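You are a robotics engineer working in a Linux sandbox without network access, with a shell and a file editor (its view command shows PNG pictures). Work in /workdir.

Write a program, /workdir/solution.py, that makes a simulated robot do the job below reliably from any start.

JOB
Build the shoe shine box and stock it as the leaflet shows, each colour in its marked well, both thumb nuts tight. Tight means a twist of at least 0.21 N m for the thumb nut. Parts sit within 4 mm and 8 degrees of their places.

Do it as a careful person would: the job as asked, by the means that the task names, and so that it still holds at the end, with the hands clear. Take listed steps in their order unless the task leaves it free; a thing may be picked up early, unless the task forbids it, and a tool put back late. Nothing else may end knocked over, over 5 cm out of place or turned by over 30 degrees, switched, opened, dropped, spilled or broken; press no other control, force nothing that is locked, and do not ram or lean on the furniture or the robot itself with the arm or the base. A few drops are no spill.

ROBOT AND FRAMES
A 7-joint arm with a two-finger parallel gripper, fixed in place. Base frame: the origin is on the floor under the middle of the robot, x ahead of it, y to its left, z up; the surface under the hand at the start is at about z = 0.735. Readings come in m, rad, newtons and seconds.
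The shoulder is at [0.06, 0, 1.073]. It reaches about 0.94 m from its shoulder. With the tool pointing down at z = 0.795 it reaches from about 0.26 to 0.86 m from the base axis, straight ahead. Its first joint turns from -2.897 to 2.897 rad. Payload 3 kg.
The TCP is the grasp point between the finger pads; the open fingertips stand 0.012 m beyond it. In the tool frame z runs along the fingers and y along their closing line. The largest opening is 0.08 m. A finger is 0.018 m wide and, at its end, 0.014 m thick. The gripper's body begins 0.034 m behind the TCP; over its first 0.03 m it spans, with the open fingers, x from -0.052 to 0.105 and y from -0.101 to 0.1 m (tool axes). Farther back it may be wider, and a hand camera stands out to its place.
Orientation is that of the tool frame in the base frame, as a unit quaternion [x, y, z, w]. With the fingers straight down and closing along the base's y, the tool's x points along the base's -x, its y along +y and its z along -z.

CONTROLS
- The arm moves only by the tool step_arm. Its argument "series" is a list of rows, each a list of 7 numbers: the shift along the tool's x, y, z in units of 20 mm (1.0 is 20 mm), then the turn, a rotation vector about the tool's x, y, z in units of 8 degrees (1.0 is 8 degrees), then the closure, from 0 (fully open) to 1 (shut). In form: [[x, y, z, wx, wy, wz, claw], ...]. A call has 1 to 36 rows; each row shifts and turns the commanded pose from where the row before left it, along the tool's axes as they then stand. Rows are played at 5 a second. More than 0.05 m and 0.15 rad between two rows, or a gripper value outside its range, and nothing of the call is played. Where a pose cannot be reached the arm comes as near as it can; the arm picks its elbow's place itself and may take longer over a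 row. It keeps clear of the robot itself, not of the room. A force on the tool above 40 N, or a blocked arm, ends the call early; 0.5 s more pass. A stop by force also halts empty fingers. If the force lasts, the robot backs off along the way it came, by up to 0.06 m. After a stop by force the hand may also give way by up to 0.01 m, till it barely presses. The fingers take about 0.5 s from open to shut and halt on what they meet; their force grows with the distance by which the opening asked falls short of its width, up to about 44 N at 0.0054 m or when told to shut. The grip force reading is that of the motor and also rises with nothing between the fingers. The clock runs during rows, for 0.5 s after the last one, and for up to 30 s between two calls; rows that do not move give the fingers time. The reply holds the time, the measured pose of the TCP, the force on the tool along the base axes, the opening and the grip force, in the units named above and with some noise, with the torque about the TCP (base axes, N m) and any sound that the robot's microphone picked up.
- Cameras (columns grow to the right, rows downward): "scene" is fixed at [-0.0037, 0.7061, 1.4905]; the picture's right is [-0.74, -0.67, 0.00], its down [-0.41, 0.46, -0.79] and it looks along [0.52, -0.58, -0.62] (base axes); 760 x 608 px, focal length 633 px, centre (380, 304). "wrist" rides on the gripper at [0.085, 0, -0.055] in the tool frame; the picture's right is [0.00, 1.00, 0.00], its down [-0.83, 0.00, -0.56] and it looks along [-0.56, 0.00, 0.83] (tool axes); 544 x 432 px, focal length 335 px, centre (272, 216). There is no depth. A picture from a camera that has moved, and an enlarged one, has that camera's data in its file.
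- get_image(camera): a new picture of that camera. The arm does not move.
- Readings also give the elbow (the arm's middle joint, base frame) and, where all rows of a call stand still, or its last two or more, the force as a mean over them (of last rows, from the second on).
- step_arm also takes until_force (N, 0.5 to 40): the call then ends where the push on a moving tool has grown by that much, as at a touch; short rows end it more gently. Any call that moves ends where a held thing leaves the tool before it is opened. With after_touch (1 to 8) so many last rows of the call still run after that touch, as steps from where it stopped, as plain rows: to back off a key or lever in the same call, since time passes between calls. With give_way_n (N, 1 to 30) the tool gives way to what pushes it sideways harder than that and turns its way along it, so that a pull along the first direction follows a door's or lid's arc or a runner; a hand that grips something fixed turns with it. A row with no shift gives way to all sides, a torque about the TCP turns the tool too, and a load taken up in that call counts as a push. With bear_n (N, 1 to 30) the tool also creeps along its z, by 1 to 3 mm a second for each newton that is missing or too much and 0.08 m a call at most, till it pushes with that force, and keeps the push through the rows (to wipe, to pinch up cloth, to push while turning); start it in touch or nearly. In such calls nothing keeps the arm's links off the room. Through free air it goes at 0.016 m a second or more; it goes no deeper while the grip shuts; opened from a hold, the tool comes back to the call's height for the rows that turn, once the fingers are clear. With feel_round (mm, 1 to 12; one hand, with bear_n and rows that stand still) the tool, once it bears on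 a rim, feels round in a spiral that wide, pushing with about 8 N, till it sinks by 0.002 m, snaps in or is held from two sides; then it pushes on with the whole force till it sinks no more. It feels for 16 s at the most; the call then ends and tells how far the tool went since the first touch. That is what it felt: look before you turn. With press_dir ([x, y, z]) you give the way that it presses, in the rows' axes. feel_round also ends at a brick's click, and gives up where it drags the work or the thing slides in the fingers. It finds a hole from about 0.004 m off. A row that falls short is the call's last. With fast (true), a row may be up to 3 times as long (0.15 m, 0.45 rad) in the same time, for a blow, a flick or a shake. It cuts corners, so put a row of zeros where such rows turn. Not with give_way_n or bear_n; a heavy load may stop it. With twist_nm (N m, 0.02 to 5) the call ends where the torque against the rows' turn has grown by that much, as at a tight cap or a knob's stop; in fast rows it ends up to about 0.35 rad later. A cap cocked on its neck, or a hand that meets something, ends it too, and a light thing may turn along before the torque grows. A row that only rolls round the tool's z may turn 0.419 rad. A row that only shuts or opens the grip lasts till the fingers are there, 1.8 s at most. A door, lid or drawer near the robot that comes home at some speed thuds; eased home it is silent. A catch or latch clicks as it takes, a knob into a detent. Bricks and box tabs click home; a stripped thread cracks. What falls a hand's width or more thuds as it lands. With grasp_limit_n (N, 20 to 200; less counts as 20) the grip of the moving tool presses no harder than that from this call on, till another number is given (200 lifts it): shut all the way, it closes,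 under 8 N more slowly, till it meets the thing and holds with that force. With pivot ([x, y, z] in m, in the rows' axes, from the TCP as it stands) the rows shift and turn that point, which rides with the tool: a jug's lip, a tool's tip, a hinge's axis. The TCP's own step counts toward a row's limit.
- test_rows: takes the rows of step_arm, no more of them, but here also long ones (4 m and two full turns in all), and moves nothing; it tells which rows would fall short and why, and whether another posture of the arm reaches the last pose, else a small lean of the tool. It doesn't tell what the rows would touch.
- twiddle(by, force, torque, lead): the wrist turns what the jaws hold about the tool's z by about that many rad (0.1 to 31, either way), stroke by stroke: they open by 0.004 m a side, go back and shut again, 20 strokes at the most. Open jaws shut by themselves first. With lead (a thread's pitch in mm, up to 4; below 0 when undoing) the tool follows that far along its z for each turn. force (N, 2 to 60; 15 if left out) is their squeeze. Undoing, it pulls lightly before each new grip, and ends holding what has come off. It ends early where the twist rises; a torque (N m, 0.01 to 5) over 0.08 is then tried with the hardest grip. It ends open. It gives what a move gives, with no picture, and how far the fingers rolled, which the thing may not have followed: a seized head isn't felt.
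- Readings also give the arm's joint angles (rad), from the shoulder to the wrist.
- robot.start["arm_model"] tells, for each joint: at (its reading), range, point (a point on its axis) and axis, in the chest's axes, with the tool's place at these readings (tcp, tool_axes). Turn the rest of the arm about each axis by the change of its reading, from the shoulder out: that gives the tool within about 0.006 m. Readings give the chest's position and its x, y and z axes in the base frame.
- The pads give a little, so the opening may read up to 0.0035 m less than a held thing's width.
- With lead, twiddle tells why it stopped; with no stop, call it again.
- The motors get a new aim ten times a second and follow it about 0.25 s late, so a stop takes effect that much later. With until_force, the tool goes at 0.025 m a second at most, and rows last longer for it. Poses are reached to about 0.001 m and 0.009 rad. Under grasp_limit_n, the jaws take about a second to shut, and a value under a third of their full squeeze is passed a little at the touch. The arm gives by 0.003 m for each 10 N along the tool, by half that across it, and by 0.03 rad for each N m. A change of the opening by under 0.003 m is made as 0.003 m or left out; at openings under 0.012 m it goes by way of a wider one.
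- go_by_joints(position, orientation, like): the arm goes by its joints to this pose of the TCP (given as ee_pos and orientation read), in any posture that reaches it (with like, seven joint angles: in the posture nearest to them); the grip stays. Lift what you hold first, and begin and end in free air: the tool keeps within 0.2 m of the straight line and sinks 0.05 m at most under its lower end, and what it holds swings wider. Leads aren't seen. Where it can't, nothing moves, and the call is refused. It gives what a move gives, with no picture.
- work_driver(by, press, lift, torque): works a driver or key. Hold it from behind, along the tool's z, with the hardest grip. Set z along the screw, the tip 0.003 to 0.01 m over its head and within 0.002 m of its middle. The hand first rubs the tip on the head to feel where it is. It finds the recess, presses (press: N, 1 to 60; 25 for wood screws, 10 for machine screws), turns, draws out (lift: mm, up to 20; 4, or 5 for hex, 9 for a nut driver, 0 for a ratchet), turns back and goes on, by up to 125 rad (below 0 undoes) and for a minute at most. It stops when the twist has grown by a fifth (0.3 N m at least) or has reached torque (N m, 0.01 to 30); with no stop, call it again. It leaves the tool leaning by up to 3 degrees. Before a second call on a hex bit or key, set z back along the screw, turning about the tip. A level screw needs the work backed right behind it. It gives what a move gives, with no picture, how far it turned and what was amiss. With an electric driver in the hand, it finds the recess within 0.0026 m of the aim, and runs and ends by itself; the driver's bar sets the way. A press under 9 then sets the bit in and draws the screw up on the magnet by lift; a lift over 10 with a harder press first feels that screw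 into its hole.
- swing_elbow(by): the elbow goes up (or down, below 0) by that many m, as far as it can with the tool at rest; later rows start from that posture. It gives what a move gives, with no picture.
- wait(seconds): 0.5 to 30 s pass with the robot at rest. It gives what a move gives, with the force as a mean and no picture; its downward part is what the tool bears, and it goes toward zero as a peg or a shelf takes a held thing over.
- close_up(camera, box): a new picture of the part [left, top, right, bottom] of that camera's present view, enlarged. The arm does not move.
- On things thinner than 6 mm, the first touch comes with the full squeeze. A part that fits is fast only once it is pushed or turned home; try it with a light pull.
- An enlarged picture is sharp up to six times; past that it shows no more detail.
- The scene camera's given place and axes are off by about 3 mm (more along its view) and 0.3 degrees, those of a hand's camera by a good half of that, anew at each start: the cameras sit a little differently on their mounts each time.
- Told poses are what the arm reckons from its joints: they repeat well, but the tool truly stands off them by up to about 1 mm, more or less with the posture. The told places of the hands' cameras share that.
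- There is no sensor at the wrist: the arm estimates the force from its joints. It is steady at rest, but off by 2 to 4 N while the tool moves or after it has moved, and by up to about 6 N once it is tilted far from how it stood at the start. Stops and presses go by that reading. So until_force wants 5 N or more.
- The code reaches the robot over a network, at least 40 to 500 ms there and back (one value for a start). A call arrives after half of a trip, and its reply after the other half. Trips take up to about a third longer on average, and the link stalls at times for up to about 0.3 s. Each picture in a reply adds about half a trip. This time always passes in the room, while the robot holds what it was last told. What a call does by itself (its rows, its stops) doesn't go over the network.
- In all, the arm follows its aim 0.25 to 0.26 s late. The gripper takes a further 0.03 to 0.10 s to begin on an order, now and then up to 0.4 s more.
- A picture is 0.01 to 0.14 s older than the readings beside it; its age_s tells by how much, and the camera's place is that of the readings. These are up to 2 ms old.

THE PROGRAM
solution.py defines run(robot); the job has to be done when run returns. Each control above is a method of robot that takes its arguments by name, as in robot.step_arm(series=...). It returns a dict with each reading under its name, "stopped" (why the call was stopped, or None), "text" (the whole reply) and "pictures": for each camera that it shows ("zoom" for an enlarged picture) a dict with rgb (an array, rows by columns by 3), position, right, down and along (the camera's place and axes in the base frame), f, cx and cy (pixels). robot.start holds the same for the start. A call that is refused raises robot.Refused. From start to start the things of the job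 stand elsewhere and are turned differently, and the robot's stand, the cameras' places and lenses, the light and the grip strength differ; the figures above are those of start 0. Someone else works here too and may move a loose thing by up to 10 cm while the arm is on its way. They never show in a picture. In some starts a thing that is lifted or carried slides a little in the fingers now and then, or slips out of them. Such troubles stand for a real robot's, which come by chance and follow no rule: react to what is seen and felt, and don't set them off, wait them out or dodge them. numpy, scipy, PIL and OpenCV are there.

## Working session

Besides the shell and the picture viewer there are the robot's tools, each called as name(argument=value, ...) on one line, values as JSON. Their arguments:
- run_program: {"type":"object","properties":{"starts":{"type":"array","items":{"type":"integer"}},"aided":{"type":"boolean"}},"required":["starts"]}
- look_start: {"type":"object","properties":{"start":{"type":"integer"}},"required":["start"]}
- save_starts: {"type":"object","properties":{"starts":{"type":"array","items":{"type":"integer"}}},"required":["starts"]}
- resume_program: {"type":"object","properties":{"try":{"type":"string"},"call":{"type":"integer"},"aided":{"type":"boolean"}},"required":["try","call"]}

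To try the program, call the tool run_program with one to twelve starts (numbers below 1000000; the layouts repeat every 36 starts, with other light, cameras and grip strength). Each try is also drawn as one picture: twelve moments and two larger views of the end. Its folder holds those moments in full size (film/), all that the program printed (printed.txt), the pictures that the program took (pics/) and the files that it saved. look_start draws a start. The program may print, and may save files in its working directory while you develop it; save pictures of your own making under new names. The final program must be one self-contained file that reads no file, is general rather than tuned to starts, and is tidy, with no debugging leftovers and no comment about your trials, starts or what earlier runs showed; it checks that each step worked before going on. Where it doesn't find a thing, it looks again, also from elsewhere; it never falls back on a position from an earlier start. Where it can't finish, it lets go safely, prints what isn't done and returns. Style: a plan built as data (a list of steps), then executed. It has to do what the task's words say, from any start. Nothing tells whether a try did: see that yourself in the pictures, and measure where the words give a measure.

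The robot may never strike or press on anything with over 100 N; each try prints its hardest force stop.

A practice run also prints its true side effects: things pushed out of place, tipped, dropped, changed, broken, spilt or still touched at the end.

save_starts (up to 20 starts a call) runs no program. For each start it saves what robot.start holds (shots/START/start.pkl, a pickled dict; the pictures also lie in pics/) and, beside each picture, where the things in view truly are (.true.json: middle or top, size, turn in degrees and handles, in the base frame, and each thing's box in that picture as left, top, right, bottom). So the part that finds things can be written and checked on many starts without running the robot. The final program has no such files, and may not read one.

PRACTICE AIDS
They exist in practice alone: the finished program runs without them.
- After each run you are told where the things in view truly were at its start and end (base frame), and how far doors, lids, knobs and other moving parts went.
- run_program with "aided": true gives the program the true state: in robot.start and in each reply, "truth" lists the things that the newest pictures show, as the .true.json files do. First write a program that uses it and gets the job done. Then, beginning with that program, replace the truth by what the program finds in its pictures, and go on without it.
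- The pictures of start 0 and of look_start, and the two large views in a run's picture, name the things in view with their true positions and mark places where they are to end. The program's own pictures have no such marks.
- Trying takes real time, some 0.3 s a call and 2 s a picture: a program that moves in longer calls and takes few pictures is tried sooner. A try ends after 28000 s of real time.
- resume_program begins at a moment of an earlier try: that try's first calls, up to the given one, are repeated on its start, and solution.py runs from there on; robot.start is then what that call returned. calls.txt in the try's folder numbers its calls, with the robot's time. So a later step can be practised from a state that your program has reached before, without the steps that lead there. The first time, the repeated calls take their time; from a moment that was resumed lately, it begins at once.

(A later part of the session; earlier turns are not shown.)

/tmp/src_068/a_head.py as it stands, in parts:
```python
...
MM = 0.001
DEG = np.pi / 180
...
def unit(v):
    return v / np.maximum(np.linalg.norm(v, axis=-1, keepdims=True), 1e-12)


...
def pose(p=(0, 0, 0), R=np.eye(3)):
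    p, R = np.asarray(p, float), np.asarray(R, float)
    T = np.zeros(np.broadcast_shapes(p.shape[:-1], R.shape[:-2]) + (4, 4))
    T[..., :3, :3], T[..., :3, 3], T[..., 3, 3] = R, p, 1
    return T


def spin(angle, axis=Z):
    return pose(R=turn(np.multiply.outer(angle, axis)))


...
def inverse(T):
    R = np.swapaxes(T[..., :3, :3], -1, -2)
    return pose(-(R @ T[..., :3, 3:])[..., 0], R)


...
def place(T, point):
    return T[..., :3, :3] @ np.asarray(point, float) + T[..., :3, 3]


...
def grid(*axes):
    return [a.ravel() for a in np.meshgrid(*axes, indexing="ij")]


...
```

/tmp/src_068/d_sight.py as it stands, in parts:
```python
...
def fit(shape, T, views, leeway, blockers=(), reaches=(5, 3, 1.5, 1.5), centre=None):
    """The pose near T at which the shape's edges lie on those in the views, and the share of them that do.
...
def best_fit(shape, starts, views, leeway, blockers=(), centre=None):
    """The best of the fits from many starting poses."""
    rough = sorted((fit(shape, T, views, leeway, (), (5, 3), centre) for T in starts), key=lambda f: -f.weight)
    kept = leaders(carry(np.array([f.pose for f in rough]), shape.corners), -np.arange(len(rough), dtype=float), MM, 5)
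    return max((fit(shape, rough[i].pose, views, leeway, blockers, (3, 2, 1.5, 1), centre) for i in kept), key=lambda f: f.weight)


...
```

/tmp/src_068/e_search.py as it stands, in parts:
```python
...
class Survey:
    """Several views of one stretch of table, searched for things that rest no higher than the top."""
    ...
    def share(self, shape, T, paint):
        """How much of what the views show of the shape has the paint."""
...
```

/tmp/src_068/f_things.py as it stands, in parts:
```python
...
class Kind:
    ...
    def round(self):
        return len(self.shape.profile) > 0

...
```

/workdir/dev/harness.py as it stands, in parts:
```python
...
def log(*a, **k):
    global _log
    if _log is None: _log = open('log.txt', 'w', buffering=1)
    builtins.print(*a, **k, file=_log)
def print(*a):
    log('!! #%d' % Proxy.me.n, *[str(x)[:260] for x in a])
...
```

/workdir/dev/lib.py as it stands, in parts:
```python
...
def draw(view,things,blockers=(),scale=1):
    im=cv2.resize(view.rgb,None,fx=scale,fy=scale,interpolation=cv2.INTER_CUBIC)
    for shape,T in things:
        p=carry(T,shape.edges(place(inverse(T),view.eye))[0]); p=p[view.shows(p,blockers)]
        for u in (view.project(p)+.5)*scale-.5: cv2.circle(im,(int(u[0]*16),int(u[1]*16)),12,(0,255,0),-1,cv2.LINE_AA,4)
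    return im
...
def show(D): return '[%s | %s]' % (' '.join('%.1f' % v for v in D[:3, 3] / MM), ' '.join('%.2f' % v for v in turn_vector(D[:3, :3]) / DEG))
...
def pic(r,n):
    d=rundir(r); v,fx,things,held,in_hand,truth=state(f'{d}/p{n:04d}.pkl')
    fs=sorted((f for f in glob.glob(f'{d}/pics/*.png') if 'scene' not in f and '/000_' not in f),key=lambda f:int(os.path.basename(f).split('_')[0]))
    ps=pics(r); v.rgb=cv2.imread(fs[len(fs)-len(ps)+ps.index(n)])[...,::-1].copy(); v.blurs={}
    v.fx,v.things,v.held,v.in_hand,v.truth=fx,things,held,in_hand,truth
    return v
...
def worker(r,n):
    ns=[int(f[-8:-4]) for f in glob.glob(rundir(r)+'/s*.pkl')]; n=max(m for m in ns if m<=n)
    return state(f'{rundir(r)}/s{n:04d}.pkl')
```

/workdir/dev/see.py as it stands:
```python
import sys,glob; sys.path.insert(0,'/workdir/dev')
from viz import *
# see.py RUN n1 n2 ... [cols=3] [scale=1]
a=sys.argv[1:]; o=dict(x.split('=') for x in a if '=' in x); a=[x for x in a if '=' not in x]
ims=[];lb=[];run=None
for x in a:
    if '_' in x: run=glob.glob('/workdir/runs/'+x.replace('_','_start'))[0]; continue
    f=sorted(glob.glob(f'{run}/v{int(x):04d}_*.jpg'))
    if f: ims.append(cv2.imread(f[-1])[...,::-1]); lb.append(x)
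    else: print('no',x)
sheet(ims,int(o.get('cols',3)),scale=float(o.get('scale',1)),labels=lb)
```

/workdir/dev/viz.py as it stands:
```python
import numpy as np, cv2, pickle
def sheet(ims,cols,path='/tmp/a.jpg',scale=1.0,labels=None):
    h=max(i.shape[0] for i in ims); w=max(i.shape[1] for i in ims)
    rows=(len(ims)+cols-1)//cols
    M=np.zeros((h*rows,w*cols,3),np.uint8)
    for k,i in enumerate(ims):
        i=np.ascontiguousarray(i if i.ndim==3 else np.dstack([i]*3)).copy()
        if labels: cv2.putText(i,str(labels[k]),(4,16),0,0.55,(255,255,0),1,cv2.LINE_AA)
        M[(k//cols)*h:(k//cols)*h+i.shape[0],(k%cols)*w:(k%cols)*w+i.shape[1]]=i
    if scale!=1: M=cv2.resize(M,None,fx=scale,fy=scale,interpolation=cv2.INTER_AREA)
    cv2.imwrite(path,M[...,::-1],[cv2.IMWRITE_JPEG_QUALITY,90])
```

```bash
cd /workdir; grep -n '#59[0-9] \|#6[01][0-9] ' runs/070_start190/log.txt | cut -c1-170 | head -24; echo; grep -n '#5[0-3][0-9] ' runs/070_start192/log.txt | cut -c1-170 | head -24; echo;  grep -n '#5[2-6][0-9] ' runs/070_start193/log.txt | cut -c1-170 | head -30
```

```text
390:   #591 lifted gap 28.4
391:   #591 gap 28.4
392:   #592 load q0.79 n70 [1.5 0.4 0.3 | 0.14 -0.09 0.02]
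393:   #596 load q0.87 n70 [-0.0 0.1 0.0 | 0.13 -0.04 0.00]
394:   #597 load q0.87 n70 [-0.0 0.0 0.0 | 0.10 -0.02 0.00]
395:   #597 base True q0.72 [-0.3 -0.8 -2.5 | -0.11 -0.00 -0.11]
396:   #599 load q0.81 n70 [0.1 0.0 0.0 | 0.12 -0.09 0.00]
397:   #599 base True q0.66 [-0.4 -0.5 -0.7 | -0.11 -0.01 -0.08]
398:   #601 step_arm: stopped in row 9: the force on the tool changed by as much as was asked; the commanded pose now lies on the ro [2.2, 2.3, 0.4] [-0.35, 0.37, 0.19]
399:   #602 release at [-121.2 -0.2 161.6 | 0.45 0.13 134.99] force [ 0.  -0.3  8. ]
400:   #607 base True q0.69 [-0.4 -0.3 -0.7 | -0.06 0.00 0.01]
401:   #607 refit yellow thumb nut q0.79 n87 [0.7 -0.1 -0.3 | -0.43 -0.13 -0.00] tilt 0
402:   #607 locate yellow thumb nut q0.79 n87 [0.7 -0.1 -0.3 | -0.43 -0.13 -0.00] tilt 0
403:   #613 refit yellow thumb nut q0.82 n175 [0.5 -0.0 0.6 | -0.75 -0.10 -0.00] tilt 0
404:   #613 locate yellow thumb nut q0.82 n175 [0.5 -0.0 0.6 | -0.75 -0.10 -0.00] tilt 0
405:   #613 refit yellow thumb nut q0.82 n175 [-0.1 0.1 0.0 | -0.00 -0.00 0.00] tilt 0
406:   #613 refit yellow thumb nut q0.82 n175 [0.1 -0.1 -0.0 | -0.39 -0.28 0.00] tilt 0
407:   #613 locate yellow thumb nut q0.82 n175 [0.1 -0.1 -0.0 | -0.39 -0.28 0.00] tilt 0
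408:!! #613 a thumb nut onto its stud: the yellow thumb nut does not sit right

316:   #502 load q0.86 n31 [0.0 0.0 -0.0 | 0.00 -0.00 0.02]
317:   #503 load q0.86 n31 [0.0 0.0 -0.0 | 0.00 -0.00 0.01]
318:   #503 base True q0.81 [0.1 -0.2 -0.0 | 0.09 -0.03 -0.08]
319:   #505 load q0.88 n31 [-0.0 0.0 0.0 | -0.00 0.00 -0.01]
320:   #505 base True q0.77 [-0.0 0.1 0.0 | 0.04 0.01 -0.01]
321:   #508 settled [0.2 -0.0 0.3 | 0.08 -0.21 0.08]
322:   #509 stirred [0.3 -0.0 59.0 | 0.31 -0.08 89.91] force [-0.3 -0.5 -2. ]
323:   #511 release at [0.1 0.7 26.3 | 0.20 -0.02 89.90] force [ 0.6  1.1 -1.4]
324:   #516 base True q0.77 [-0.4 0.2 -0.2 | 0.03 -0.09 -0.03]
325:   #516 refit yellow divider q0.85 n56 [1.5 -0.0 -3.2 | 0.16 -0.84 0.00] tilt 1
326:   #516 locate yellow divider q0.94 n86 [-3.3 1.0 -9.7 | 1.28 1.51 -0.00] tilt 2
327:   #522 refit yellow divider q0.59 n158 [-2.6 -0.6 -1.3 | -4.25 0.26 -0.08] tilt 4
328:   #522 locate yellow divider q0.77 n162 [-9.9 -0.6 -11.7 | -0.49 0.19 -0.04] tilt 0
329:   #522 refit yellow divider q0.76 n161 [0.0 0.3 0.1 | -0.00 -0.00 -0.00] tilt 0
330:   #522 refit yellow divider q0.77 n162 [-0.0 -0.3 -0.1 | -0.44 -0.02 -0.00] tilt 0
331:   #522 locate yellow divider q0.77 n162 [-0.0 -0.3 -0.1 | -0.44 -0.02 -0.00] tilt 0
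332:!! #522 the divider between the cleats: the yellow divider does not sit right
334:   #531 base True q0.79 [0.4 -0.1 0.2 | -0.09 0.08 0.06]
335:   #537 refit yellow divider q0.70 n190 [-0.5 -0.4 -0.4 | -0.46 -0.58 0.00] tilt 1
336:   #537 locate yellow divider q0.92 n133 [8.4 -0.3 -0.3 | -0.41 -0.07 0.01] tilt 0
337:   #537 refit yellow divider q0.91 n131 [-0.1 0.3 0.1 | -0.00 -0.00 -0.00] tilt 0
338:   #537 refit yellow divider q0.92 n133 [0.1 -0.3 -0.1 | -0.41 -0.08 0.00] tilt 0
339:   #537 locate yellow divider q0.92 n133 [0.1 -0.3 -0.1 | -0.41 -0.08 0.00] tilt 0

292:   #530 settled [-0.1 -0.3 0.4 | 0.09 0.03 -0.19]
293:   #531 stirred [-0.3 -75.1 61.1 | 0.24 -0.03 0.11] force [-2.1  0.3 -0.4]
294:   #533 release at [0.3 -75.1 13.5 | 0.07 0.78 -0.01] force [-1.1 -0.3  4.4]
295:   #538 base True q0.75 [0.3 0.2 -0.3 | -0.03 -0.05 -0.05]
296:   #538 refit red side panel q0.61 n179 [0.8 1.1 6.1 | 1.44 11.22 -0.30] tilt 12
297:   #538 locate red side panel q0.77 n237 [-83.7 1.0 28.1 | 1.22 19.16 -0.36] tilt 20
298:   #544 refit red side panel q0.21 n309 [-4.0 6.6 -4.0 | 6.88 6.44 1.56] tilt 10
299:   #544 locate red side panel q0.77 n327 [-105.3 0.1 40.8 | 0.37 17.07 -0.21] tilt 18
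300:   #544 refit red side panel q0.77 n327 [-0.0 -0.0 0.0 | 0.00 0.01 0.00] tilt 18
301:   #544 locate red side panel q0.77 n327 [-0.0 -0.0 0.0 | 0.00 0.01 0.00] tilt 18
302:!! #544 the near side panel, cleats inward: the red side panel does not sit right
304:   #553 base True q0.73 [-0.4 -0.3 0.1 | 0.06 0.03 0.07]
305:   #562 refit red side panel q0.73 n628 [0.2 -0.1 0.1 | 0.13 -0.06 0.00] tilt 18
306:   #562 locate red side panel q0.73 n628 [0.2 -0.1 0.1 | 0.13 -0.06 0.00] tilt 18
307:   #562 advance red side panel at [-104.0 -75.1 55.9 | 0.55 17.82 -0.24] cpu 156
308:!  #562 take red side panel cost 3.1 gap 22 hold [24.0 0.0 46.0 | 0.00 -0.00 0.00] tool z [-0.2   0.23 -0.95]
309:   #566 refit red side panel q0.81 n131 [0.7 -0.7 -1.2 | -0.64 -0.39 -0.01] tilt 17
310:   #566 refit red side panel q0.75 n759 [-0.1 -0.0 0.1 | 0.02 -0.02 -0.01] tilt 18
311:   #568 refit red side panel q0.73 n107 [0.7 -0.7 -0.9 | -0.89 -0.24 0.09] tilt 17
312:   #568 refit red side panel q0.74 n870 [-0.0 0.0 -0.1 | -0.04 0.02 0.02] tilt 18
```

```bash
cd /workdir; python dev/see.py 070_198 92 94 cols=2; cp /tmp/a.jpg /tmp/b.jpg; sed -n '/STEP 2/,/STEP 3/p' runs/070_start198/log.txt | cut -c1-170 | sed -n '61,72p'; echo; sed -n '270,296p' runs/070_start193/log.txt | cut -c1-170; sed -n '526,545p' runs/070_start193/calls.txt | cut -c1-200; sed -n '408,425p' runs/070_start190/log.txt | cut -c1-170; sed -n '208,218p;293,301p' runs/070_start199/calls.txt | cut -c1-200
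```

```text
!  #198 take brown tin cost 3.3 gap 58 hold [-0.0 0.0 19.0 | 0.00 -0.00 0.00] tool z [-0.  0. -1.]
   #202 refit brown tin q0.62 n150 [0.5 -0.1 -2.5 | -1.04 1.65 0.00] tilt 2
   #202 refit brown tin q0.64 n451 [0.0 -0.0 -0.2 | -0.12 -0.34 -0.00] tilt 0
   #204 refit brown tin q0.67 n84 [0.0 -0.2 -0.9 | 0.12 -0.16 0.00] tilt 1
   #204 refit brown tin q0.62 n535 [-0.0 0.0 -0.3 | 0.09 -0.09 0.00] tilt 0
   #206 shut gap 42.6 force [1.04 0.81 0.28]
   #208 lifted gap 42.6
   #208 gap 42.6
   #209 load q0.44 n119 [0.0 -0.3 -0.0 | 0.08 -0.02 0.00]
   #215 load q0.75 n120 [-0.1 0.1 -0.0 | -0.05 -0.08 0.00]
   #216 load q0.75 n120 [0.0 -0.0 -0.0 | -0.01 -0.05 0.00]
   #216 base True q0.77 [-0.0 -0.4 -0.1 | 0.02 0.04 0.00]

   #464 load q0.71 n64 [0.0 -0.1 -0.3 | 0.00 0.05 -0.03]
   #470 load q0.78 n65 [0.0 -0.0 0.1 | 0.04 -0.00 -0.01]
   #474 release at [-276.6 -195.6 146.3 | -71.51 67.84 71.49] force [-3.2 -0.5  2.7]
   #487 refit red side panel q0.71 n616 [-0.9 0.0 -0.8 | -0.24 -0.01 -0.03] tilt 90
   #487 locate red side panel q0.71 n616 [-0.9 0.0 -0.8 | -0.24 -0.01 -0.03] tilt 90
   #487 advance red side panel at [-276.6 -196.4 147.2 | -71.68 67.69 71.65] cpu 142
!  #487 take red side panel cost 8.0 gap 22 hold [26.1 -0.0 48.6 | 31.26 -0.00 177.27] tool z [ 0.64  0.69 -0.34]
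   #493 refit red side panel q0.75 n132 [-1.5 0.1 -0.1 | -0.31 0.02 0.08] tilt 90
   #493 refit red side panel q0.71 n748 [-0.2 -0.0 0.0 | -0.27 0.01 0.06] tilt 90
   #495 refit red side panel q0.73 n74 [-1.3 0.4 0.2 | -0.05 0.17 0.03] tilt 90
   #495 refit red side panel q0.69 n820 [-0.2 -0.1 0.0 | -0.18 -0.00 0.03] tilt 90
   #497 shut gap 7.6 force [-4.5   0.13  3.78]
   #499 lifted gap 7.6
   #499 gap 7.6
   #500 load q0.74 n32 [-0.0 0.1 0.0 | 0.00 0.00 -0.00]
   #506 load q0.44 n49 [-9.6 0.3 -0.6 | 0.02 13.41 0.15]
   #510 load q0.52 n50 [-10.7 -0.5 -10.4 | 0.00 11.56 -0.29]
   #514 load q0.42 n51 [-0.0 -0.4 -0.0 | 0.00 0.00 -0.16]
   #515 load q0.44 n50 [-0.0 0.1 -0.0 | 0.00 0.00 -0.12]
   #515 base True q0.81 [0.0 0.7 -0.1 | -0.01 -0.12 0.17]
   #517 load q0.38 n32 [16.9 1.2 16.9 | 0.11 -24.97 0.48]
   #517 base True q0.80 [0.2 0.0 0.5 | -0.00 -0.04 -0.01]
   #530 settled [-0.1 -0.3 0.4 | 0.09 0.03 -0.19]
   #531 stirred [-0.3 -75.1 61.1 | 0.24 -0.03 0.11] force [-2.1  0.3 -0.4]
   #533 release at [0.3 -75.1 13.5 | 0.07 0.78 -0.01] force [-1.1 -0.3  4.4]
   #538 base True q0.75 [0.3 0.2 -0.3 | -0.03 -0.05 -0.05]
   #538 refit red side panel q0.61 n179 [0.8 1.1 6.1 | 1.44 11.22 -0.30] tilt 12
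526 822.7 s step_arm
527 824.2 s step_arm
528 825.8 s step_arm
529 827.3 s step_arm
530 833.5 s step_arm
531 837.2 s step_arm
532 839.0 s step_arm
533 840.1 s step_arm
534 841.9 s step_arm
535 843.6 s step_arm
536 844.7 s wait
537 844.8 s get_image
538 851.4 s go_by_joints
539 852.4 s wait
540 852.5 s close_up
541 855.8 s go_by_joints
542 856.9 s wait
543 856.9 s close_up
544 862.9 s step_arm
545 863.8 s step_arm
!! #613 a thumb nut onto its stud: the yellow thumb nut does not sit right
STEP 17  a thumb nut onto its stud call 613 cpu 124
   #622 base True q0.78 [1.1 1.4 3.7 | 0.15 -0.01 0.18]
   #628 refit yellow thumb nut q0.83 n175 [-0.3 -0.1 -0.3 | -0.37 -0.16 -0.00] tilt 0
   #628 locate yellow thumb nut q0.83 n175 [-0.3 -0.1 -0.3 | -0.37 -0.16 -0.00] tilt 0
   #628 refit yellow thumb nut q0.83 n175 [-0.0 0.1 -0.0 | -0.00 -0.00 0.00] tilt 0
   #628 refit yellow thumb nut q0.83 n175 [0.0 -0.1 0.0 | -0.37 -0.14 -0.00] tilt 0
   #628 locate yellow thumb nut q0.83 n175 [0.0 -0.1 0.0 | -0.37 -0.14 -0.00] tilt 0
STEP 18  a thumb nut tight call 628 cpu 126
   #634 base True q0.71 [0.3 -0.3 -0.3 | 0.06 0.02 -0.03]
   #635 nut at [-122.1 -0.1 158.7 | 0.01 -0.08 134.79]
   #636 twiddle: fingers rolled: 12.497 [-0.1, -0.6, 1.2] [-0.09, 0.24, -0.02]
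   #639 base True q0.73 [-0.2 0.6 0.0 | 0.04 0.00 -0.03]
   #640 nut at [-122.1 0.0 156.2 | 0.01 -0.08 134.79]
   #641 twiddle: fingers rolled: 12.497 [1.9, -1.7, -0.9] [0.14, 0.24, -0.01]
   #644 base True q0.73 [0.0 -0.3 -0.1 | 0.03 0.01 0.00]
   #645 nut at [-122.1 0.0 153.7 | 0.01 -0.08 134.79]
   #646 twiddle: fingers rolled: 12.497 [1.0, -1.2, 1.6] [0.14, 0.16, 0.16]
208 435.8 s close_up
209 437.6 s step_arm
210 440.7 s step_arm
211 443.8 s step_arm
212 445.5 s step_arm
213 447.4 s step_arm
214 449.3 s step_arm
215 451.1 s step_arm
216 453.1 s step_arm
217 454.5 s step_arm
218 457.3 s step_arm
293 630.4 s step_arm
294 633.5 s step_arm
295 636.5 s step_arm
296 638.3 s step_arm
297 640.1 s step_arm
298 641.9 s step_arm
299 643.5 s step_arm
300 645.5 s step_arm
301 647.0 s step_arm
```

View /tmp/b.jpg

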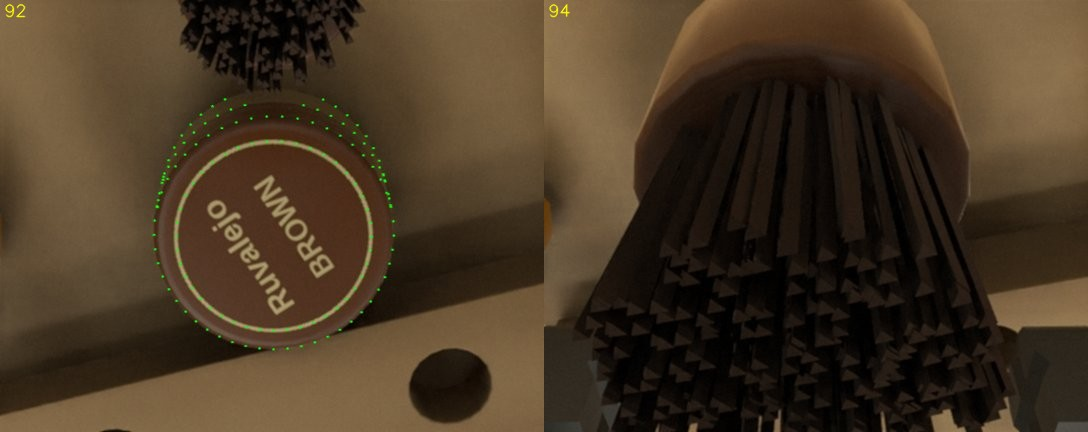

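```bash
cd /workdir; python dev/see.py 070_193 500 506 510 514 517 538 cols=3; cat src/d_sight.py | sed -n '60,159p'
```

```text
def edge_marks(view, shape, T, blockers, reach):
    """For each visible edge point of the shape, the colour steps that the picture has within reach across the edge."""
    points, directions, printed = shape.edges(place(inverse(T), view.eye))
    points, directions = carry(T, points), directions @ T[:3, :3].T
    seen = view.shows(points, blockers) & (np.linalg.norm(np.cross(unit(points - view.eye), directions), axis=1) > 0.25)
    points, directions, printed = points[seen], directions[seen], printed[seen]
    if len(points) == 0:
        return Marks(points, points, np.zeros(0), np.zeros((0, 31)), np.zeros((0, 31)))
    across = unit(np.cross(points - view.eye, directions))
    pixels = view.project(points)
    sideways, along = [(view.project(points + 0.1 * MM * way) - pixels) / (0.1 * MM) for way in (across, directions)]
    pixel = 1 / np.linalg.norm(sideways, axis=1)
    stride = np.maximum(reach / 16, 0.6 * pixel)[:, None]
    steps = np.arange(-18, 19)
    track = pixels[:, None] + (steps * stride)[..., None] * sideways[:, None]
    image = view.blurred(np.median(stride[:, 0] / pixel))
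    colours = np.mean([sample(image, track + k * unit(along)[:, None]) for k in (-2.4, -1.2, 0, 1.2, 2.4)], 0)
    slope, ridge = colours[:, 3:-1] - colours[:, 1:-3], colours[:, 2:-2] - (colours[:, 4:] + colours[:, :-4]) / 2
    change = np.linalg.norm(np.where(printed[:, None, None], ridge, slope), axis=2)
    before, here, after = change[:, :-2], change[:, 1:-1], change[:, 2:]
    peak = (here > before) & (here >= after) & view.frames(track[:, 3:-3], 0)
    offsets = (steps[3:-3] + peak * 0.5 * (before - after) / np.minimum(before - 2 * here + after, -1e-6)) * stride
    contrast = (here / (4 + 0.06 * colours[:, 3:-3].mean(2))) ** 2
    return Marks(points, across, pixel, offsets, peak * contrast / (1 + contrast))


def agree(marks, slopes, leeway, start, reach):
    """The step that lays the edges on their marks, held towards start by the leeway of each of its values."""
    step = np.zeros(len(leeway))
    noise = np.hypot(0.6 * marks.pixel, 0.2 * MM)
    for share in (0.5, 0.35, 0.25, 0.18, 0.12, 0.12):
        spread = np.maximum(share * reach, 1.3 * noise)
        miss = marks.offsets - (slopes @ step)[:, None]
        belief = marks.strengths * np.exp(-0.5 * (miss / spread[:, None]) ** 2)
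        belief = belief ** 2 / ((belief ** 2).sum(1, keepdims=True) + 0.05)
        weighted = slopes / (spread ** 2)[:, None]
        step = np.linalg.solve(weighted.T @ (slopes * belief.sum(1)[:, None]) + np.diag(leeway ** -2.0),
                               weighted.T @ (belief * marks.offsets).sum(1) + start / leeway ** 2)
    miss = (marks.offsets - (slopes @ step)[:, None]) / (1.6 * noise[:, None])
    return step, (marks.strengths * np.exp(-0.5 * miss ** 2)).max(1)


def slopes_of(marks, T):
    """How far each edge point moves across its edge as the frame T is nudged."""
    return np.hstack([marks.across @ T[:3, :3], np.cross(marks.points - T[:3, 3], marks.across) @ T[:3, :3]])


def step_between(A, B):
    D = inverse(A) @ B
    return np.concatenate([D[:3, 3], turn_vector(D[:3, :3])])


def joined(marks):
    return Marks(*(np.concatenate(part) for part in zip(*marks)))


class Fit(namedtuple("Fit", "pose quality count")):
    """A pose, the share of its edge points that the pictures show, and their number."""

    @property
    def weight(self):
        return self.quality * self.count / (self.count + 60)


def fit(shape, T, views, leeway, blockers=(), reaches=(5, 3, 1.5, 1.5), centre=None):
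    """The pose near T at which the shape's edges lie on those in the views, and the share of them that do.

    The leeway is in millimetres and degrees, along and about the axes of the centre, a frame that is fixed to the shape.
    """
    leeway, centre = np.array(leeway) * np.repeat([MM, DEG], 3) + 1e-7, pose(shape.middle) if centre is None else centre
    first = T = T @ centre
    for reach in reaches:
        marks = joined(edge_marks(view, shape, T @ inverse(centre), blockers, reach * MM) for view in views)
        step, matches = agree(marks, slopes_of(marks, T), leeway, step_between(T, first), reach * MM)
        T = nudged(T, step)
    return Fit(T @ inverse(centre), matches.sum() / (len(matches) + 3), len(matches))


def best_fit(shape, starts, views, leeway, blockers=(), centre=None):
    """The best of the fits from many starting poses."""
    rough = sorted((fit(shape, T, views, leeway, (), (5, 3), centre) for T in starts), key=lambda f: -f.weight)
    kept = leaders(carry(np.array([f.pose for f in rough]), shape.corners), -np.arange(len(rough), dtype=float), MM, 5)
    return max((fit(shape, rough[i].pose, views, leeway, blockers, (3, 2, 1.5, 1), centre) for i in kept), key=lambda f: f.weight)


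def calibrate(T, views, blockers):
    """Fits the base together with the camera's place on its mount; corrects the views and returns both."""
    leeway = np.array([20, 20, 0.5, 0.02, 0.02, 10, 3, 3, 3, 0.3, 0.3, 0.3]) * np.tile(np.repeat([MM, DEG], 3), 2)
    first, mount = T, pose()
    for reach in np.array([8, 5, 3, 2, 1.5, 1.5]) * MM:
        marks = [edge_marks(view, BASE, T, blockers, reach) for view in views]
        slopes = np.concatenate([np.hstack([slopes_of(m, T), -slopes_of(m, view.pose)]) for m, view in zip(marks, views)])
        start = np.concatenate([step_between(T, first), step_between(mount, pose())])
        step, matches = agree(joined(marks), slopes, leeway, start, reach)
        T, mount = nudged(T, step[:6]), nudged(mount, step[6:])
        for view in views:
            view.pose = nudged(view.pose, step[6:])
    return Fit(T, matches.mean(), len(matches)), mount
```

View /tmp/a.jpg

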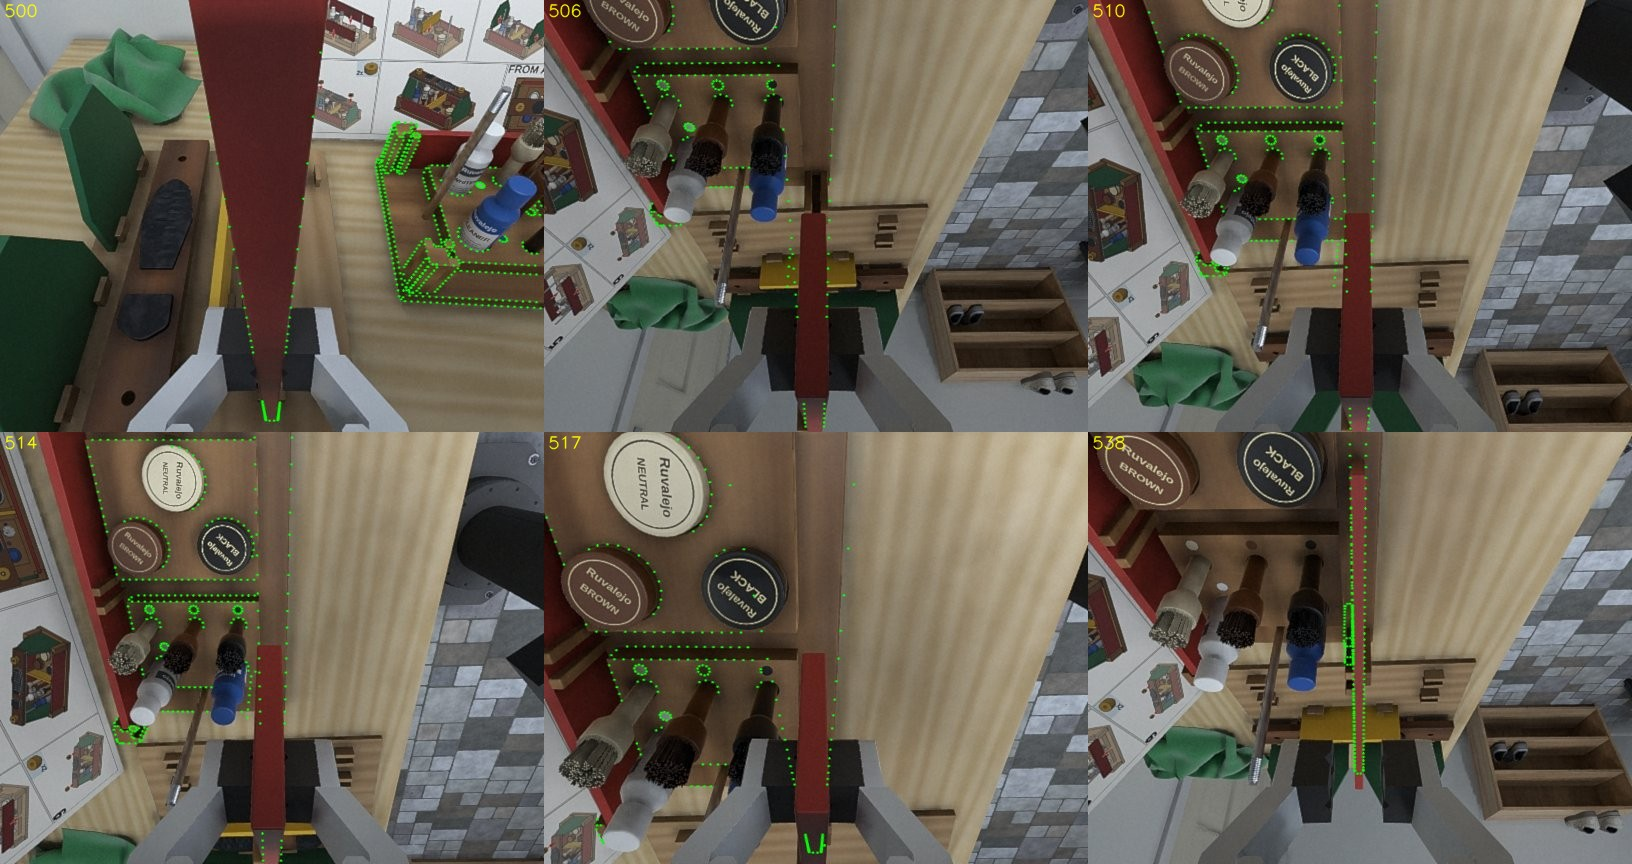

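```bash
cd /workdir; cat > /tmp/lq.py <<'EOF'
import glob,re,collections,sys
import numpy as np
Q=collections.defaultdict(list)
for d in sorted(sum([glob.glob('/workdir/runs/%s_*'%r) for r in ('050','055','062','069','070')],[])):
    try: L=open(d+'/log.txt').read().split('\n')
    except: continue
    cur=None
    for l in L:
        m=re.match(r'!+ +#\d+ (take|push) \w+ ([a-z ]+?) (cost|gap)',l)
        if m: cur=m.group(2)
        m=re.match(r' +#(\d+) load q([\d.]+) n(\d+)',l)
        if m: Q[cur].append((float(m.group(2)),d.split('/')[-1],int(m.group(1))))
for k,v in Q.items():
    q=np.array([a[0] for a in v]); print(k,len(v),np.percentile(q,[0.5,2,5,50]).round(2), ' '.join('%s#%d:%.2f'%(b.replace('_start','_'),c,a) for a,b,c in sorted(v)[:12]))
EOF
python /tmp/lq.py; cat dev/lib.py | head -60; grep -h "shut gap" -B3 runs/0[456]*/log.txt | grep -A3 "push .* n 1" | grep "shut gap" | head -30
```

```text
tin 705 [0.44 0.57 0.62 0.77] 050_124#69:0.40 050_124#73:0.40 050_124#74:0.40 062_158#435:0.44 070_198#209:0.44 050_124#76:0.46 062_165#68:0.46 050_126#101:0.49 062_162#98:0.50 055_146#135:0.53 062_162#145:0.53 062_160#70:0.54
bottle 533 [0.46 0.48 0.5  0.6 ] 050_124#181:0.44 050_124#182:0.44 062_165#300:0.46 062_165#301:0.46 070_194#234:0.46 070_194#235:0.46 070_198#279:0.46 070_198#280:0.46 050_116#180:0.48 050_116#181:0.48 069_179#173:0.48 069_179#174:0.48
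dauber 730 [0.37 0.43 0.46 0.57] 069_181#327:0.31 062_158#752:0.35 062_159#602:0.36 069_181#320:0.37 069_181#321:0.37 062_159#555:0.39 062_165#466:0.39 055_149#277:0.40 070_194#335:0.40 062_158#665:0.42 069_180#307:0.42 050_124#321:0.43
side panel 504 [0.44 0.6  0.64 0.75] 070_193#517:0.38 070_193#514:0.42 070_193#506:0.44 070_193#515:0.44 070_193#510:0.52 070_194#503:0.58 070_201#519:0.58 069_186#474:0.59 062_164#676:0.60 069_178#438:0.60 070_200#538:0.60 055_149#406:0.61
divider 207 [0.69 0.7  0.73 0.83] 050_124#479:0.66 062_162#568:0.69 062_158#914:0.70 069_179#461:0.70 070_194#530:0.70 070_197#464:0.70 055_153#519:0.72 069_186#512:0.72 069_188#444:0.72 070_199#641:0.72 055_148#515:0.73 062_159#796:0.73
end panel 405 [0.61 0.64 0.66 0.76] 055_148#558:0.53 062_162#647:0.61 070_198#610:0.61 070_194#573:0.62 070_198#572:0.62 055_148#569:0.63 050_124#560:0.64 062_164#849:0.64 062_165#820:0.64 069_188#521:0.64 069_180#507:0.65 069_182#553:0.65
foot rest 238 [0.49 0.53 0.56 0.68] 070_194#649:0.48 050_124#607:0.49 055_154#585:0.51 069_180#593:0.51 070_198#651:0.51 050_126#581:0.54 069_184#585:0.54 069_186#641:0.55 069_188#562:0.55 070_197#594:0.55 055_148#675:0.56 055_149#568:0.56
thumb nut 390 [0.62 0.67 0.69 0.8 ] 050_130#761:0.59 069_186#681:0.61 050_138#613:0.62 070_194#691:0.64 070_193#850:0.66 050_131#808:0.67 050_131#812:0.67 050_138#617:0.67 062_164#932:0.67 069_179#717:0.67 070_193#846:0.67 070_193#851:0.67
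import sys,pickle,glob,time,os
sys.path.insert(0,'/workdir/dev')
from viz import *
for _f in sorted(glob.glob('/workdir/src/[a-y]_*.py')): exec(compile(open(_f).read(),_f,'exec'))
np.set_printoptions(precision=3,suppress=True,linewidth=170)
def logs():
    return {int(f.split('start')[1].split('/')[0]):f for f in sorted(glob.glob('/workdir/runs/01[0-3]*/log.pkl'))}
def load(k):
    L=pickle.load(open(logs()[k],'rb')); V=[]
    for p in L:
        v=View(p,p['T'],p['gap'],inverse(p['T'])@camera_pose(p)); v.tag=p['tag']; V.append(v)
    truth=[]
    for p in L:
        for t in p['truth'] or []:
            if not any(t['name']==u['name'] and np.allclose(t['centre'],u['centre'],atol=.004) for u in truth): truth.append(t)
    return V,truth
def draw(view,things,blockers=(),scale=1):
    im=cv2.resize(view.rgb,None,fx=scale,fy=scale,interpolation=cv2.INTER_CUBIC)
    for shape,T in things:
        p=carry(T,shape.edges(place(inverse(T),view.eye))[0]); p=p[view.shows(p,blockers)]
        for u in (view.project(p)+.5)*scale-.5: cv2.circle(im,(int(u[0]*16),int(u[1]*16)),12,(0,255,0),-1,cv2.LINE_AA,4)
    return im
def ortho_img(view,T,xs,ys,z=0):
    P=np.stack(np.broadcast_arrays(xs[None,:],ys[:,None],z),-1)
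    px=view.project(carry(T,P.reshape(-1,3)).reshape(P.shape))
    return sample(view.rgb,px)*view.frames(px)[...,None].astype(np.uint8)
def calibrated(k):
    V,truth=load(k)
    b=[t for t in truth if t['name']=='shine box base'][0]
    B=flat(*b['centre'][:2],b['yaw']*DEG)
    C=[v for v in V if v.tag[-1]!='z']
    f,m=calibrate(B,C,[])
    for v in V:
        if v not in C: v.pose=v.pose@m
    return V,truth,f,m
def crop(v,c,things=(),r=0.055,n=200):
    u=v.project(c); h=r*v.f/np.linalg.norm(c-v.eye); s=n/(2*h)
    im=cv2.warpAffine(v.rgb,np.array([[s,0,n/2-s*u[0]],[0,s,n/2-s*u[1]]]),(n,n),flags=cv2.INTER_CUBIC)
    for S,T in things:
        p=carry(T,S.edges(place(inverse(T),v.eye))[0])
        for w in (v.project(p)-u)*s+n/2: cv2.circle(im,(int(w[0]*16),int(w[1]*16)),8,(0,255,0),-1,cv2.LINE_AA,4)
    return im
for _i, _s in enumerate(PLAN): globals()['STEP%d' % _i] = _s
def state(path):
    class U(pickle.Unpickler):
        def persistent_load(s,k): return None if k=='robot' else globals()[k]
    return U(open(path,'rb')).load()
def show(D): return '[%s | %s]' % (' '.join('%.1f' % v for v in D[:3, 3] / MM), ' '.join('%.2f' % v for v in turn_vector(D[:3, :3]) / DEG))
def rundir(r): return glob.glob('/workdir/runs/'+r.replace('_','_start'))[0]
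def pic(r,n):
    d=rundir(r); v,fx,things,held,in_hand,truth=state(f'{d}/p{n:04d}.pkl')
    fs=sorted((f for f in glob.glob(f'{d}/pics/*.png') if 'scene' not in f and '/000_' not in f),key=lambda f:int(os.path.basename(f).split('_')[0]))
    ps=pics(r); v.rgb=cv2.imread(fs[len(fs)-len(ps)+ps.index(n)])[...,::-1].copy(); v.blurs={}
    v.fx,v.things,v.held,v.in_hand,v.truth=fx,things,held,in_hand,truth
    return v
def pics(r): return sorted(int(f[-8:-4]) for f in glob.glob(rundir(r)+'/p*.pkl'))
def worker(r,n):
    ns=[int(f[-8:-4]) for f in glob.glob(rundir(r)+'/s*.pkl')]; n=max(m for m in ns if m<=n)
    return state(f'{rundir(r)}/s{n:04d}.pkl')
   #368 shut gap 12.9 force [-0.37  0.69  1.78]
   #322 shut gap 12.9 force [-0.68  2.17  1.09]
   #281 shut gap 28.9 force [ 0.22 -1.24  0.12]
   #463 shut gap 12.9 force [ 0.74 -1.02  2.17]
   #979 shut gap 7.6 force [-1.82  1.61  1.5 ]
   #744 shut gap 7.8 force [ 1.01 -5.65  2.37]
```

```bash
cd /workdir; export OMP_NUM_THREADS=1 OPENBLAS_NUM_THREADS=1; cat > /tmp/s1.py <<'EOF'
exec(open('/workdir/dev/lib.py').read())
v0=pic('070_193',500); as_taken=v0.in_hand
ims=[]
for n in (500,506,510,514,517):
    v=pic('070_193',n); kind=v.held.kind
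    w=worker('070_193',n)
    tool=v.pose@inverse(w.scene.lens)
    up = unit(Z - tool[:3, 1] * tool[2, 1])
    t0=time.time()
    T=tool@as_taken
    grip=pose(place(tool,4*MM*Z),T[:3,:3])
    along,swing=grid(np.arange(-160,161,16)*MM,np.array([0,12,-12,26,-26])*DEG)
    starts=grip@spin(swing,Y)@inverse(grip)@T@pose(np.outer(along,X))
    f=best_fit(kind.shape,starts,[v],[8,0.7,4,0,5,0.1],(),None)
    print(n,'%.2f'%f.quality,f.count,show(inverse(T)@f.pose),show(inverse(f.pose)@tool@spin(np.pi,Y)),'%.1fs'%(time.time()-t0))
    ims.append(draw(v,[(kind.shape,f.pose)]))
sheet(ims,3)
EOF
python /tmp/s1.py; grep -n "def View\|class View" -A32 src/d_sight.py | head -60
```

```text
500 0.66 56 [75.5 0.1 0.4 | -0.00 0.65 -0.08] [-50.0 -0.2 47.7 | -30.23 -0.02 -177.36] 0.5s
506 0.48 70 [62.5 0.7 -14.4 | 0.02 13.20 0.16] [-49.9 -0.6 53.1 | 10.67 -0.02 179.53] 0.5s
510 0.52 62 [77.5 0.9 -19.4 | 0.02 15.78 0.16] [-68.1 -0.7 51.5 | 6.63 -0.02 179.72] 0.5s
514 0.53 69 [63.7 0.6 -12.6 | 0.01 13.32 0.08] [-50.8 -0.6 50.9 | 10.48 -0.01 179.61] 0.6s
517 0.45 63 [44.1 -1.0 -8.0 | -0.00 19.93 -0.05] [-36.3 0.9 47.1 | -0.11 -0.01 -179.95] 0.5s
15:class View:
16-    """One picture of the hand camera, which rides on the tool at the pose lens."""
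17-
18-    def __init__(self, picture, tool, gap, lens):
19-        self.rgb, self.tool, self.gap, self.pose = picture["rgb"], tool, gap, tool @ lens
20-        self.f, self.centre = picture["f"], np.array([picture["cx"], picture["cy"]]) - 0.5
21-        self.blurs = {}
22-
23-    @property
24-    def eye(self):
25-        return self.pose[:3, 3]
26-
27-    def blurred(self, sigma):
28-        sigma = 0.7 * 1.2 ** np.round(np.log(np.clip(sigma / 0.7, 1, 4)) / np.log(1.2))
29-        if sigma not in self.blurs:
30-            self.blurs = {**dict(list(self.blurs.items())[-1:]), sigma: cv2.GaussianBlur(self.rgb.astype(np.float32), (0, 0), sigma)}
31-        return self.blurs[sigma]
32-
33-    def project(self, points):
34-        lens = np.array([[self.f, 0, self.centre[0]], [0, self.f, self.centre[1]], Z]) @ inverse(self.pose)[:3]
35-        local = lens[:, :3].astype(points.dtype) @ points.reshape(-1, 3).T + lens[:, 3:].astype(points.dtype)
36-        return np.stack(local[:2] / np.maximum(local[2], MM), -1).reshape(points.shape[:-1] + (2,))
37-
38-    def frames(self, pixels, border=2):
39-        return ((pixels > border) & (pixels < np.array(self.rgb.shape[1::-1]) - 1 - border)).all(-1)
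40-
41-    def shows(self, points, blockers=()):
42-        """Which points lie in the picture, with neither the hand nor a blocker (shape, pose) in front."""
43-        seen = self.frames(self.project(points))
44-        for margin, pieces in ((1.5 * MM, hand_pieces(self.tool, self.gap)), (0.7 * MM, blockers)):
45-            for shape, T in pieces:
46-                seen[seen] = ~shape.hides(place(inverse(T), self.eye), carry(inverse(T), points[seen]), margin)
47-        return seen
```

```bash
cd /workdir; export OMP_NUM_THREADS=1 OPENBLAS_NUM_THREADS=1; cat > /tmp/s1.py <<'EOF'
exec(open('/workdir/dev/lib.py').read())
ims=[]
for r,n0,ns in (('070_193',500,(500,506,510,514,517)),('070_194',503,(503,)),('070_201',519,(519,)),('069_186',474,(474,)),('055_148',558,(558,))):
  as_taken=pic(r,n0).in_hand
  for n in ns:
    v=pic(r,n); kind=v.held.kind; tool=v.tool
    t0=time.time()
    T=tool@as_taken
    grip=pose(place(tool,4*MM*Z),T[:3,:3])
    along,swing=grid(np.arange(-168,169,7)*MM,np.array([0])*DEG)
    starts=grip@spin(swing,Y)@inverse(grip)@T@pose(np.outer(along,X))
    fs=[fit(kind.shape,U,[v],[4,0.7,4,0,5,0.1],(),(6,4,2,1.5),inverse(U)@grip) for U in starts]
    fs.sort(key=lambda f:-f.quality)
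    for f in fs[:2]: print(r,n,'%.2f'%f.quality,f.count,show(inverse(T)@f.pose),show(inverse(f.pose)@tool@spin(np.pi,Y)),'%.1fs'%(time.time()-t0))
    ims.append(draw(v,[(kind.shape,fs[0].pose)]))
sheet(ims[:6],3)
EOF
python /tmp/s1.py
```

```text
070_193 500 0.78 34 [131.5 0.1 -0.5 | -0.00 0.80 -0.06] [-106.2 -0.2 47.7 | -30.01 -0.02 -177.42] 0.6s
070_193 500 0.78 32 [-13.9 0.2 0.3 | -0.00 0.14 -0.06] [39.9 -0.2 48.4 | -31.03 -0.02 -177.24] 0.6s
070_193 506 0.68 28 [-98.5 0.3 5.0 | 0.00 -1.97 0.00] [126.0 -0.3 39.4 | 34.29 -0.00 176.70] 0.5s
070_193 506 0.66 21 [-105.3 0.3 8.6 | -0.00 1.57 0.00] [130.2 -0.3 43.7 | 28.82 -0.00 177.68] 0.5s
070_193 510 0.58 30 [-98.8 0.2 3.0 | 0.00 -2.67 0.00] [126.9 -0.2 39.8 | 35.38 -0.00 176.49] 0.6s
070_193 510 0.55 32 [120.5 1.0 -30.7 | -0.00 15.56 0.07] [-112.3 -0.8 51.1 | 6.98 -0.02 179.80] 0.6s
070_193 514 0.60 32 [121.1 0.6 -31.0 | -0.00 15.64 0.06] [-113.0 -0.5 51.1 | 6.84 -0.02 179.81] 0.6s
070_193 514 0.60 30 [127.4 0.7 -31.6 | -0.00 16.37 0.04] [-119.8 -0.6 48.4 | 5.69 -0.02 179.87] 0.6s
070_193 517 0.48 34 [160.5 0.7 -8.1 | 0.00 5.09 0.07] [-138.9 -0.5 44.6 | 23.34 -0.01 178.41] 0.6s
070_193 517 0.47 48 [112.0 0.5 -3.5 | 0.00 -0.71 0.05] [-85.3 -0.5 53.2 | 32.34 -0.01 177.02] 0.6s
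070_194 503 0.66 34 [63.4 0.1 -0.2 | 0.00 -0.60 0.02] [-38.9 0.3 46.7 | 0.00 0.61 0.15] 0.6s
070_194 503 0.65 33 [56.2 0.1 -0.8 | -0.00 -0.27 0.01] [-31.9 0.3 47.0 | 0.00 0.29 0.17] 0.6s
070_201 519 0.75 33 [77.1 0.2 -1.0 | -0.00 -0.16 0.01] [-53.0 -0.2 47.2 | 0.00 0.16 -0.01] 0.5s
070_201 519 0.74 34 [63.0 0.2 -1.3 | -0.00 0.03 0.00] [-39.0 -0.2 47.2 | 0.00 -0.03 -0.00] 0.5s
069_186 474 0.71 37 [63.2 -0.1 -1.2 | 0.00 -0.26 -0.02] [-39.0 0.1 47.3 | -0.00 0.26 0.02] 0.6s
069_186 474 0.70 33 [70.0 -0.1 -1.4 | 0.00 -0.06 -0.03] [-46.0 0.1 47.4 | -0.00 0.06 0.03] 0.6s
055_148 558 0.64 40 [8.1 0.0 -1.0 | -0.00 -3.07 0.04] [23.4 -0.0 112.5 | 0.01 33.07 -0.04] 0.4s
055_148 558 0.62 48 [0.2 0.0 -0.5 | 0.00 0.95 0.06] [23.4 -0.1 113.5 | 0.01 29.05 -0.06] 0.4s
```

```bash
cd /workdir; export OMP_NUM_THREADS=1 OPENBLAS_NUM_THREADS=1; grep -n "class Survey" -A22 src/e_search.py; grep -n "def share" -A12 src/e_search.py;  grep -n "def paint_maps" -A22 src/e_search.py; cat > /tmp/s1.py <<'EOF'
exec(open('/workdir/dev/lib.py').read())
ims=[]
for r,n0,ns in (('070_193',500,(500,506,510,514,517)),('070_194',503,(503,)),('070_201',519,(519,))):
  as_taken=pic(r,n0).in_hand
  for n in ns:
    v=pic(r,n); kind=v.held.kind; tool=v.tool
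    t0=time.time()
    T=tool@as_taken; S=Survey([v],0)
    grip=pose(place(tool,4*MM*Z),T[:3,:3])
    starts=T@pose(np.outer(np.arange(-168,169,7)*MM,X))
    fs=[fit(kind.shape,U,[v],[4,0.7,4,0,5,0.1],(),(6,4,2,1.5),inverse(U)@grip) for U in starts]
    fs.sort(key=lambda f:-f.quality-0.5*S.share(kind.plate,f.pose,v.held.paint))
    for f in fs[:2]: print(r,n,'%.2f %.2f'%(f.quality,S.share(kind.plate,f.pose,v.held.paint)),f.count,show(inverse(T)@f.pose),show(inverse(f.pose)@tool@spin(np.pi,Y)),'%.1fs'%(time.time()-t0))
    ims.append(draw(v,[(kind.shape,fs[0].pose)]))
sheet(ims[:6],3)
EOF
python /tmp/s1.py
```

```text
37:class Survey:
38-    """Several views of one stretch of table, searched for things that rest no higher than the top."""
39-
40-    def __init__(self, views, top=0.037):
41-        self.views, self.top = views, top
42-        self.tones, self.paints = zip(*map(paint_maps, views))
43-        self.clear = [self._clear(view) for view in views]
44-        self.random = np.random.default_rng(0)
45-        spots = np.array([view.eye + view.pose[:3, 2] * (TABLE - view.eye[2]) / view.pose[2, 2] for view in views])
46-        self.xs, self.ys = (np.arange(low - 0.35, high + 0.35, 4 * MM) for low, high in zip(spots.min(0), spots.max(0)[:2]))
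47-
48-    @staticmethod
49-    def _clear(view):
50-        """1 for the pixels that no finger hides."""
51-        clear = np.ones(view.rgb.shape[:2], np.float32)
52-        for finger, T in hand_pieces(view.tool, view.gap)[1:]:
53-            pixels = view.project(carry(T, finger.skin + 2 * MM * finger.normals))
54-            cv2.fillConvexPoly(clear, cv2.convexHull(pixels.astype(np.int32)), 0)
55-        return cv2.copyMakeBorder(clear[1:-1, 1:-1], 1, 1, 1, 1, cv2.BORDER_CONSTANT, value=0)
56-
57-    def _plane(self, height):
58-        return np.stack(np.broadcast_arrays(self.xs, self.ys[:, None], TABLE + height), -1).astype(np.float32)
59-
201:    def share(self, shape, T, paint):
202-        """How much of what the views show of the shape has the paint."""
203-        total, count = 0, 1e-6
204-        points, normals = carry(T, shape.skin), shape.normals @ T[:3, :3].T
205-        for view, paints, clear in zip(self.views, self.paints, self.clear):
206-            pixels = view.project(points)[None]
207-            weight = np.maximum((normals * unit(view.eye - points)).sum(1) - 0.3, 0) * sample(clear, pixels)[0]
208-            total, count = total + weight @ sample(paints[paint], pixels)[0] / 255, count + weight.sum()
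209-        return total / count
210-
211-
212-def leaders(marks, scores, apart, count):
213-    """The indices of the best scores whose marks (points) lie apart."""
21:def paint_maps(view):
22-    """The picture's tones, and for each paint how likely (0 to 255) each pixel is to show it."""
23-    red, green, blue = np.moveaxis(np.log(cv2.GaussianBlur(view.rgb.astype(np.float32), (0, 0), 0.8) + 8), 2, 0)
24-    tones = np.stack([green, red - blue, red - 1.6 * green + 0.6 * blue], -1)
25-    some = tones[::3, ::3].reshape(-1, 3)
26-    wood = some[(np.abs(some[:, 1] - 0.45) < 0.25) & (np.abs(some[:, 2] + 0.05) < 0.08)]
27-    wood = wood if len(wood) > 100 else some
28-    tones -= np.median(wood[wood[:, 0] >= np.percentile(wood[:, 0], 60)], 0)
29-    odds = {paint: sum((1 + (((tones - np.float32(mean)) / np.float32(spread)) ** 2).sum(-1) / 8) ** -5 / np.float32(np.prod(spread))
30-                       for mean, spread in known) for paint, known in PAINTS.items()}
31-    odds["wood"] *= 2
32-    total = sum(odds.values()) + 0.3
33-    odds["steel"] = odds["white"] + odds["black"]
34-    return (tones / (0.25, 0.12, 0.08)).astype(np.float16), {paint: (255 * value / total).astype(np.uint8) for paint, value in odds.items()}
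35-
36-
37-class Survey:
38-    """Several views of one stretch of table, searched for things that rest no higher than the top."""
39-
40-    def __init__(self, views, top=0.037):
41-        self.views, self.top = views, top
42-        self.tones, self.paints = zip(*map(paint_maps, views))
43-        self.clear = [self._clear(view) for view in views]
070_193 500 0.76 0.67 32 [137.3 0.1 -1.1 | -0.00 1.24 -0.05] [-112.3 -0.2 47.3 | -29.33 -0.01 -177.54] 0.8s
070_193 500 0.77 0.60 32 [152.3 0.0 -1.1 | -0.00 0.94 -0.05] [-127.1 -0.2 47.6 | -29.79 -0.01 -177.47] 0.8s
070_193 506 0.66 0.62 21 [-105.3 0.3 8.6 | -0.00 1.57 0.00] [130.2 -0.3 43.7 | 28.82 -0.00 177.68] 0.9s
070_193 506 0.68 0.37 28 [-98.5 0.3 5.0 | 0.00 -1.97 0.00] [126.0 -0.3 39.4 | 34.29 -0.00 176.70] 0.9s
070_193 510 0.52 0.71 26 [-102.2 0.3 2.6 | 0.00 -1.79 0.00] [129.6 -0.3 42.0 | 34.03 -0.00 176.75] 0.7s
070_193 510 0.46 0.81 24 [-105.1 0.3 2.3 | -0.00 -1.05 0.00] [132.0 -0.3 43.9 | 32.88 -0.00 176.97] 0.7s
070_193 514 0.58 0.75 29 [-98.6 0.3 1.4 | -0.00 -3.34 0.00] [127.2 -0.3 39.9 | 36.42 -0.00 176.28] 0.7s
070_193 514 0.45 0.81 28 [-101.8 0.3 1.4 | 0.00 -2.41 0.00] [129.7 -0.3 41.8 | 34.98 -0.00 176.57] 0.7s
070_193 517 0.43 0.81 23 [-110.0 0.3 6.6 | -0.00 0.78 0.00] [135.4 -0.3 43.9 | 30.05 -0.00 177.47] 0.7s
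070_193 517 0.38 0.83 25 [-111.1 0.2 -0.7 | -0.00 -1.92 -0.00] [138.7 -0.2 44.7 | -34.22 -0.00 -176.72] 0.7s
070_194 503 0.66 0.86 34 [63.4 0.1 -0.2 | 0.00 -0.60 0.02] [-38.9 0.3 46.7 | 0.00 0.61 0.15] 0.7s
070_194 503 0.65 0.87 33 [-76.5 0.1 -1.7 | 0.00 -0.64 0.02] [101.1 0.3 46.7 | 0.00 0.66 0.15] 0.7s
070_201 519 0.75 0.86 33 [77.1 0.2 -1.0 | -0.00 -0.16 0.01] [-53.0 -0.2 47.2 | 0.00 0.16 -0.01] 0.7s
070_201 519 0.73 0.85 33 [-77.0 0.2 -1.3 | 0.00 -0.04 0.00] [101.0 -0.2 47.3 | -0.00 0.04 -0.00] 0.7s
```

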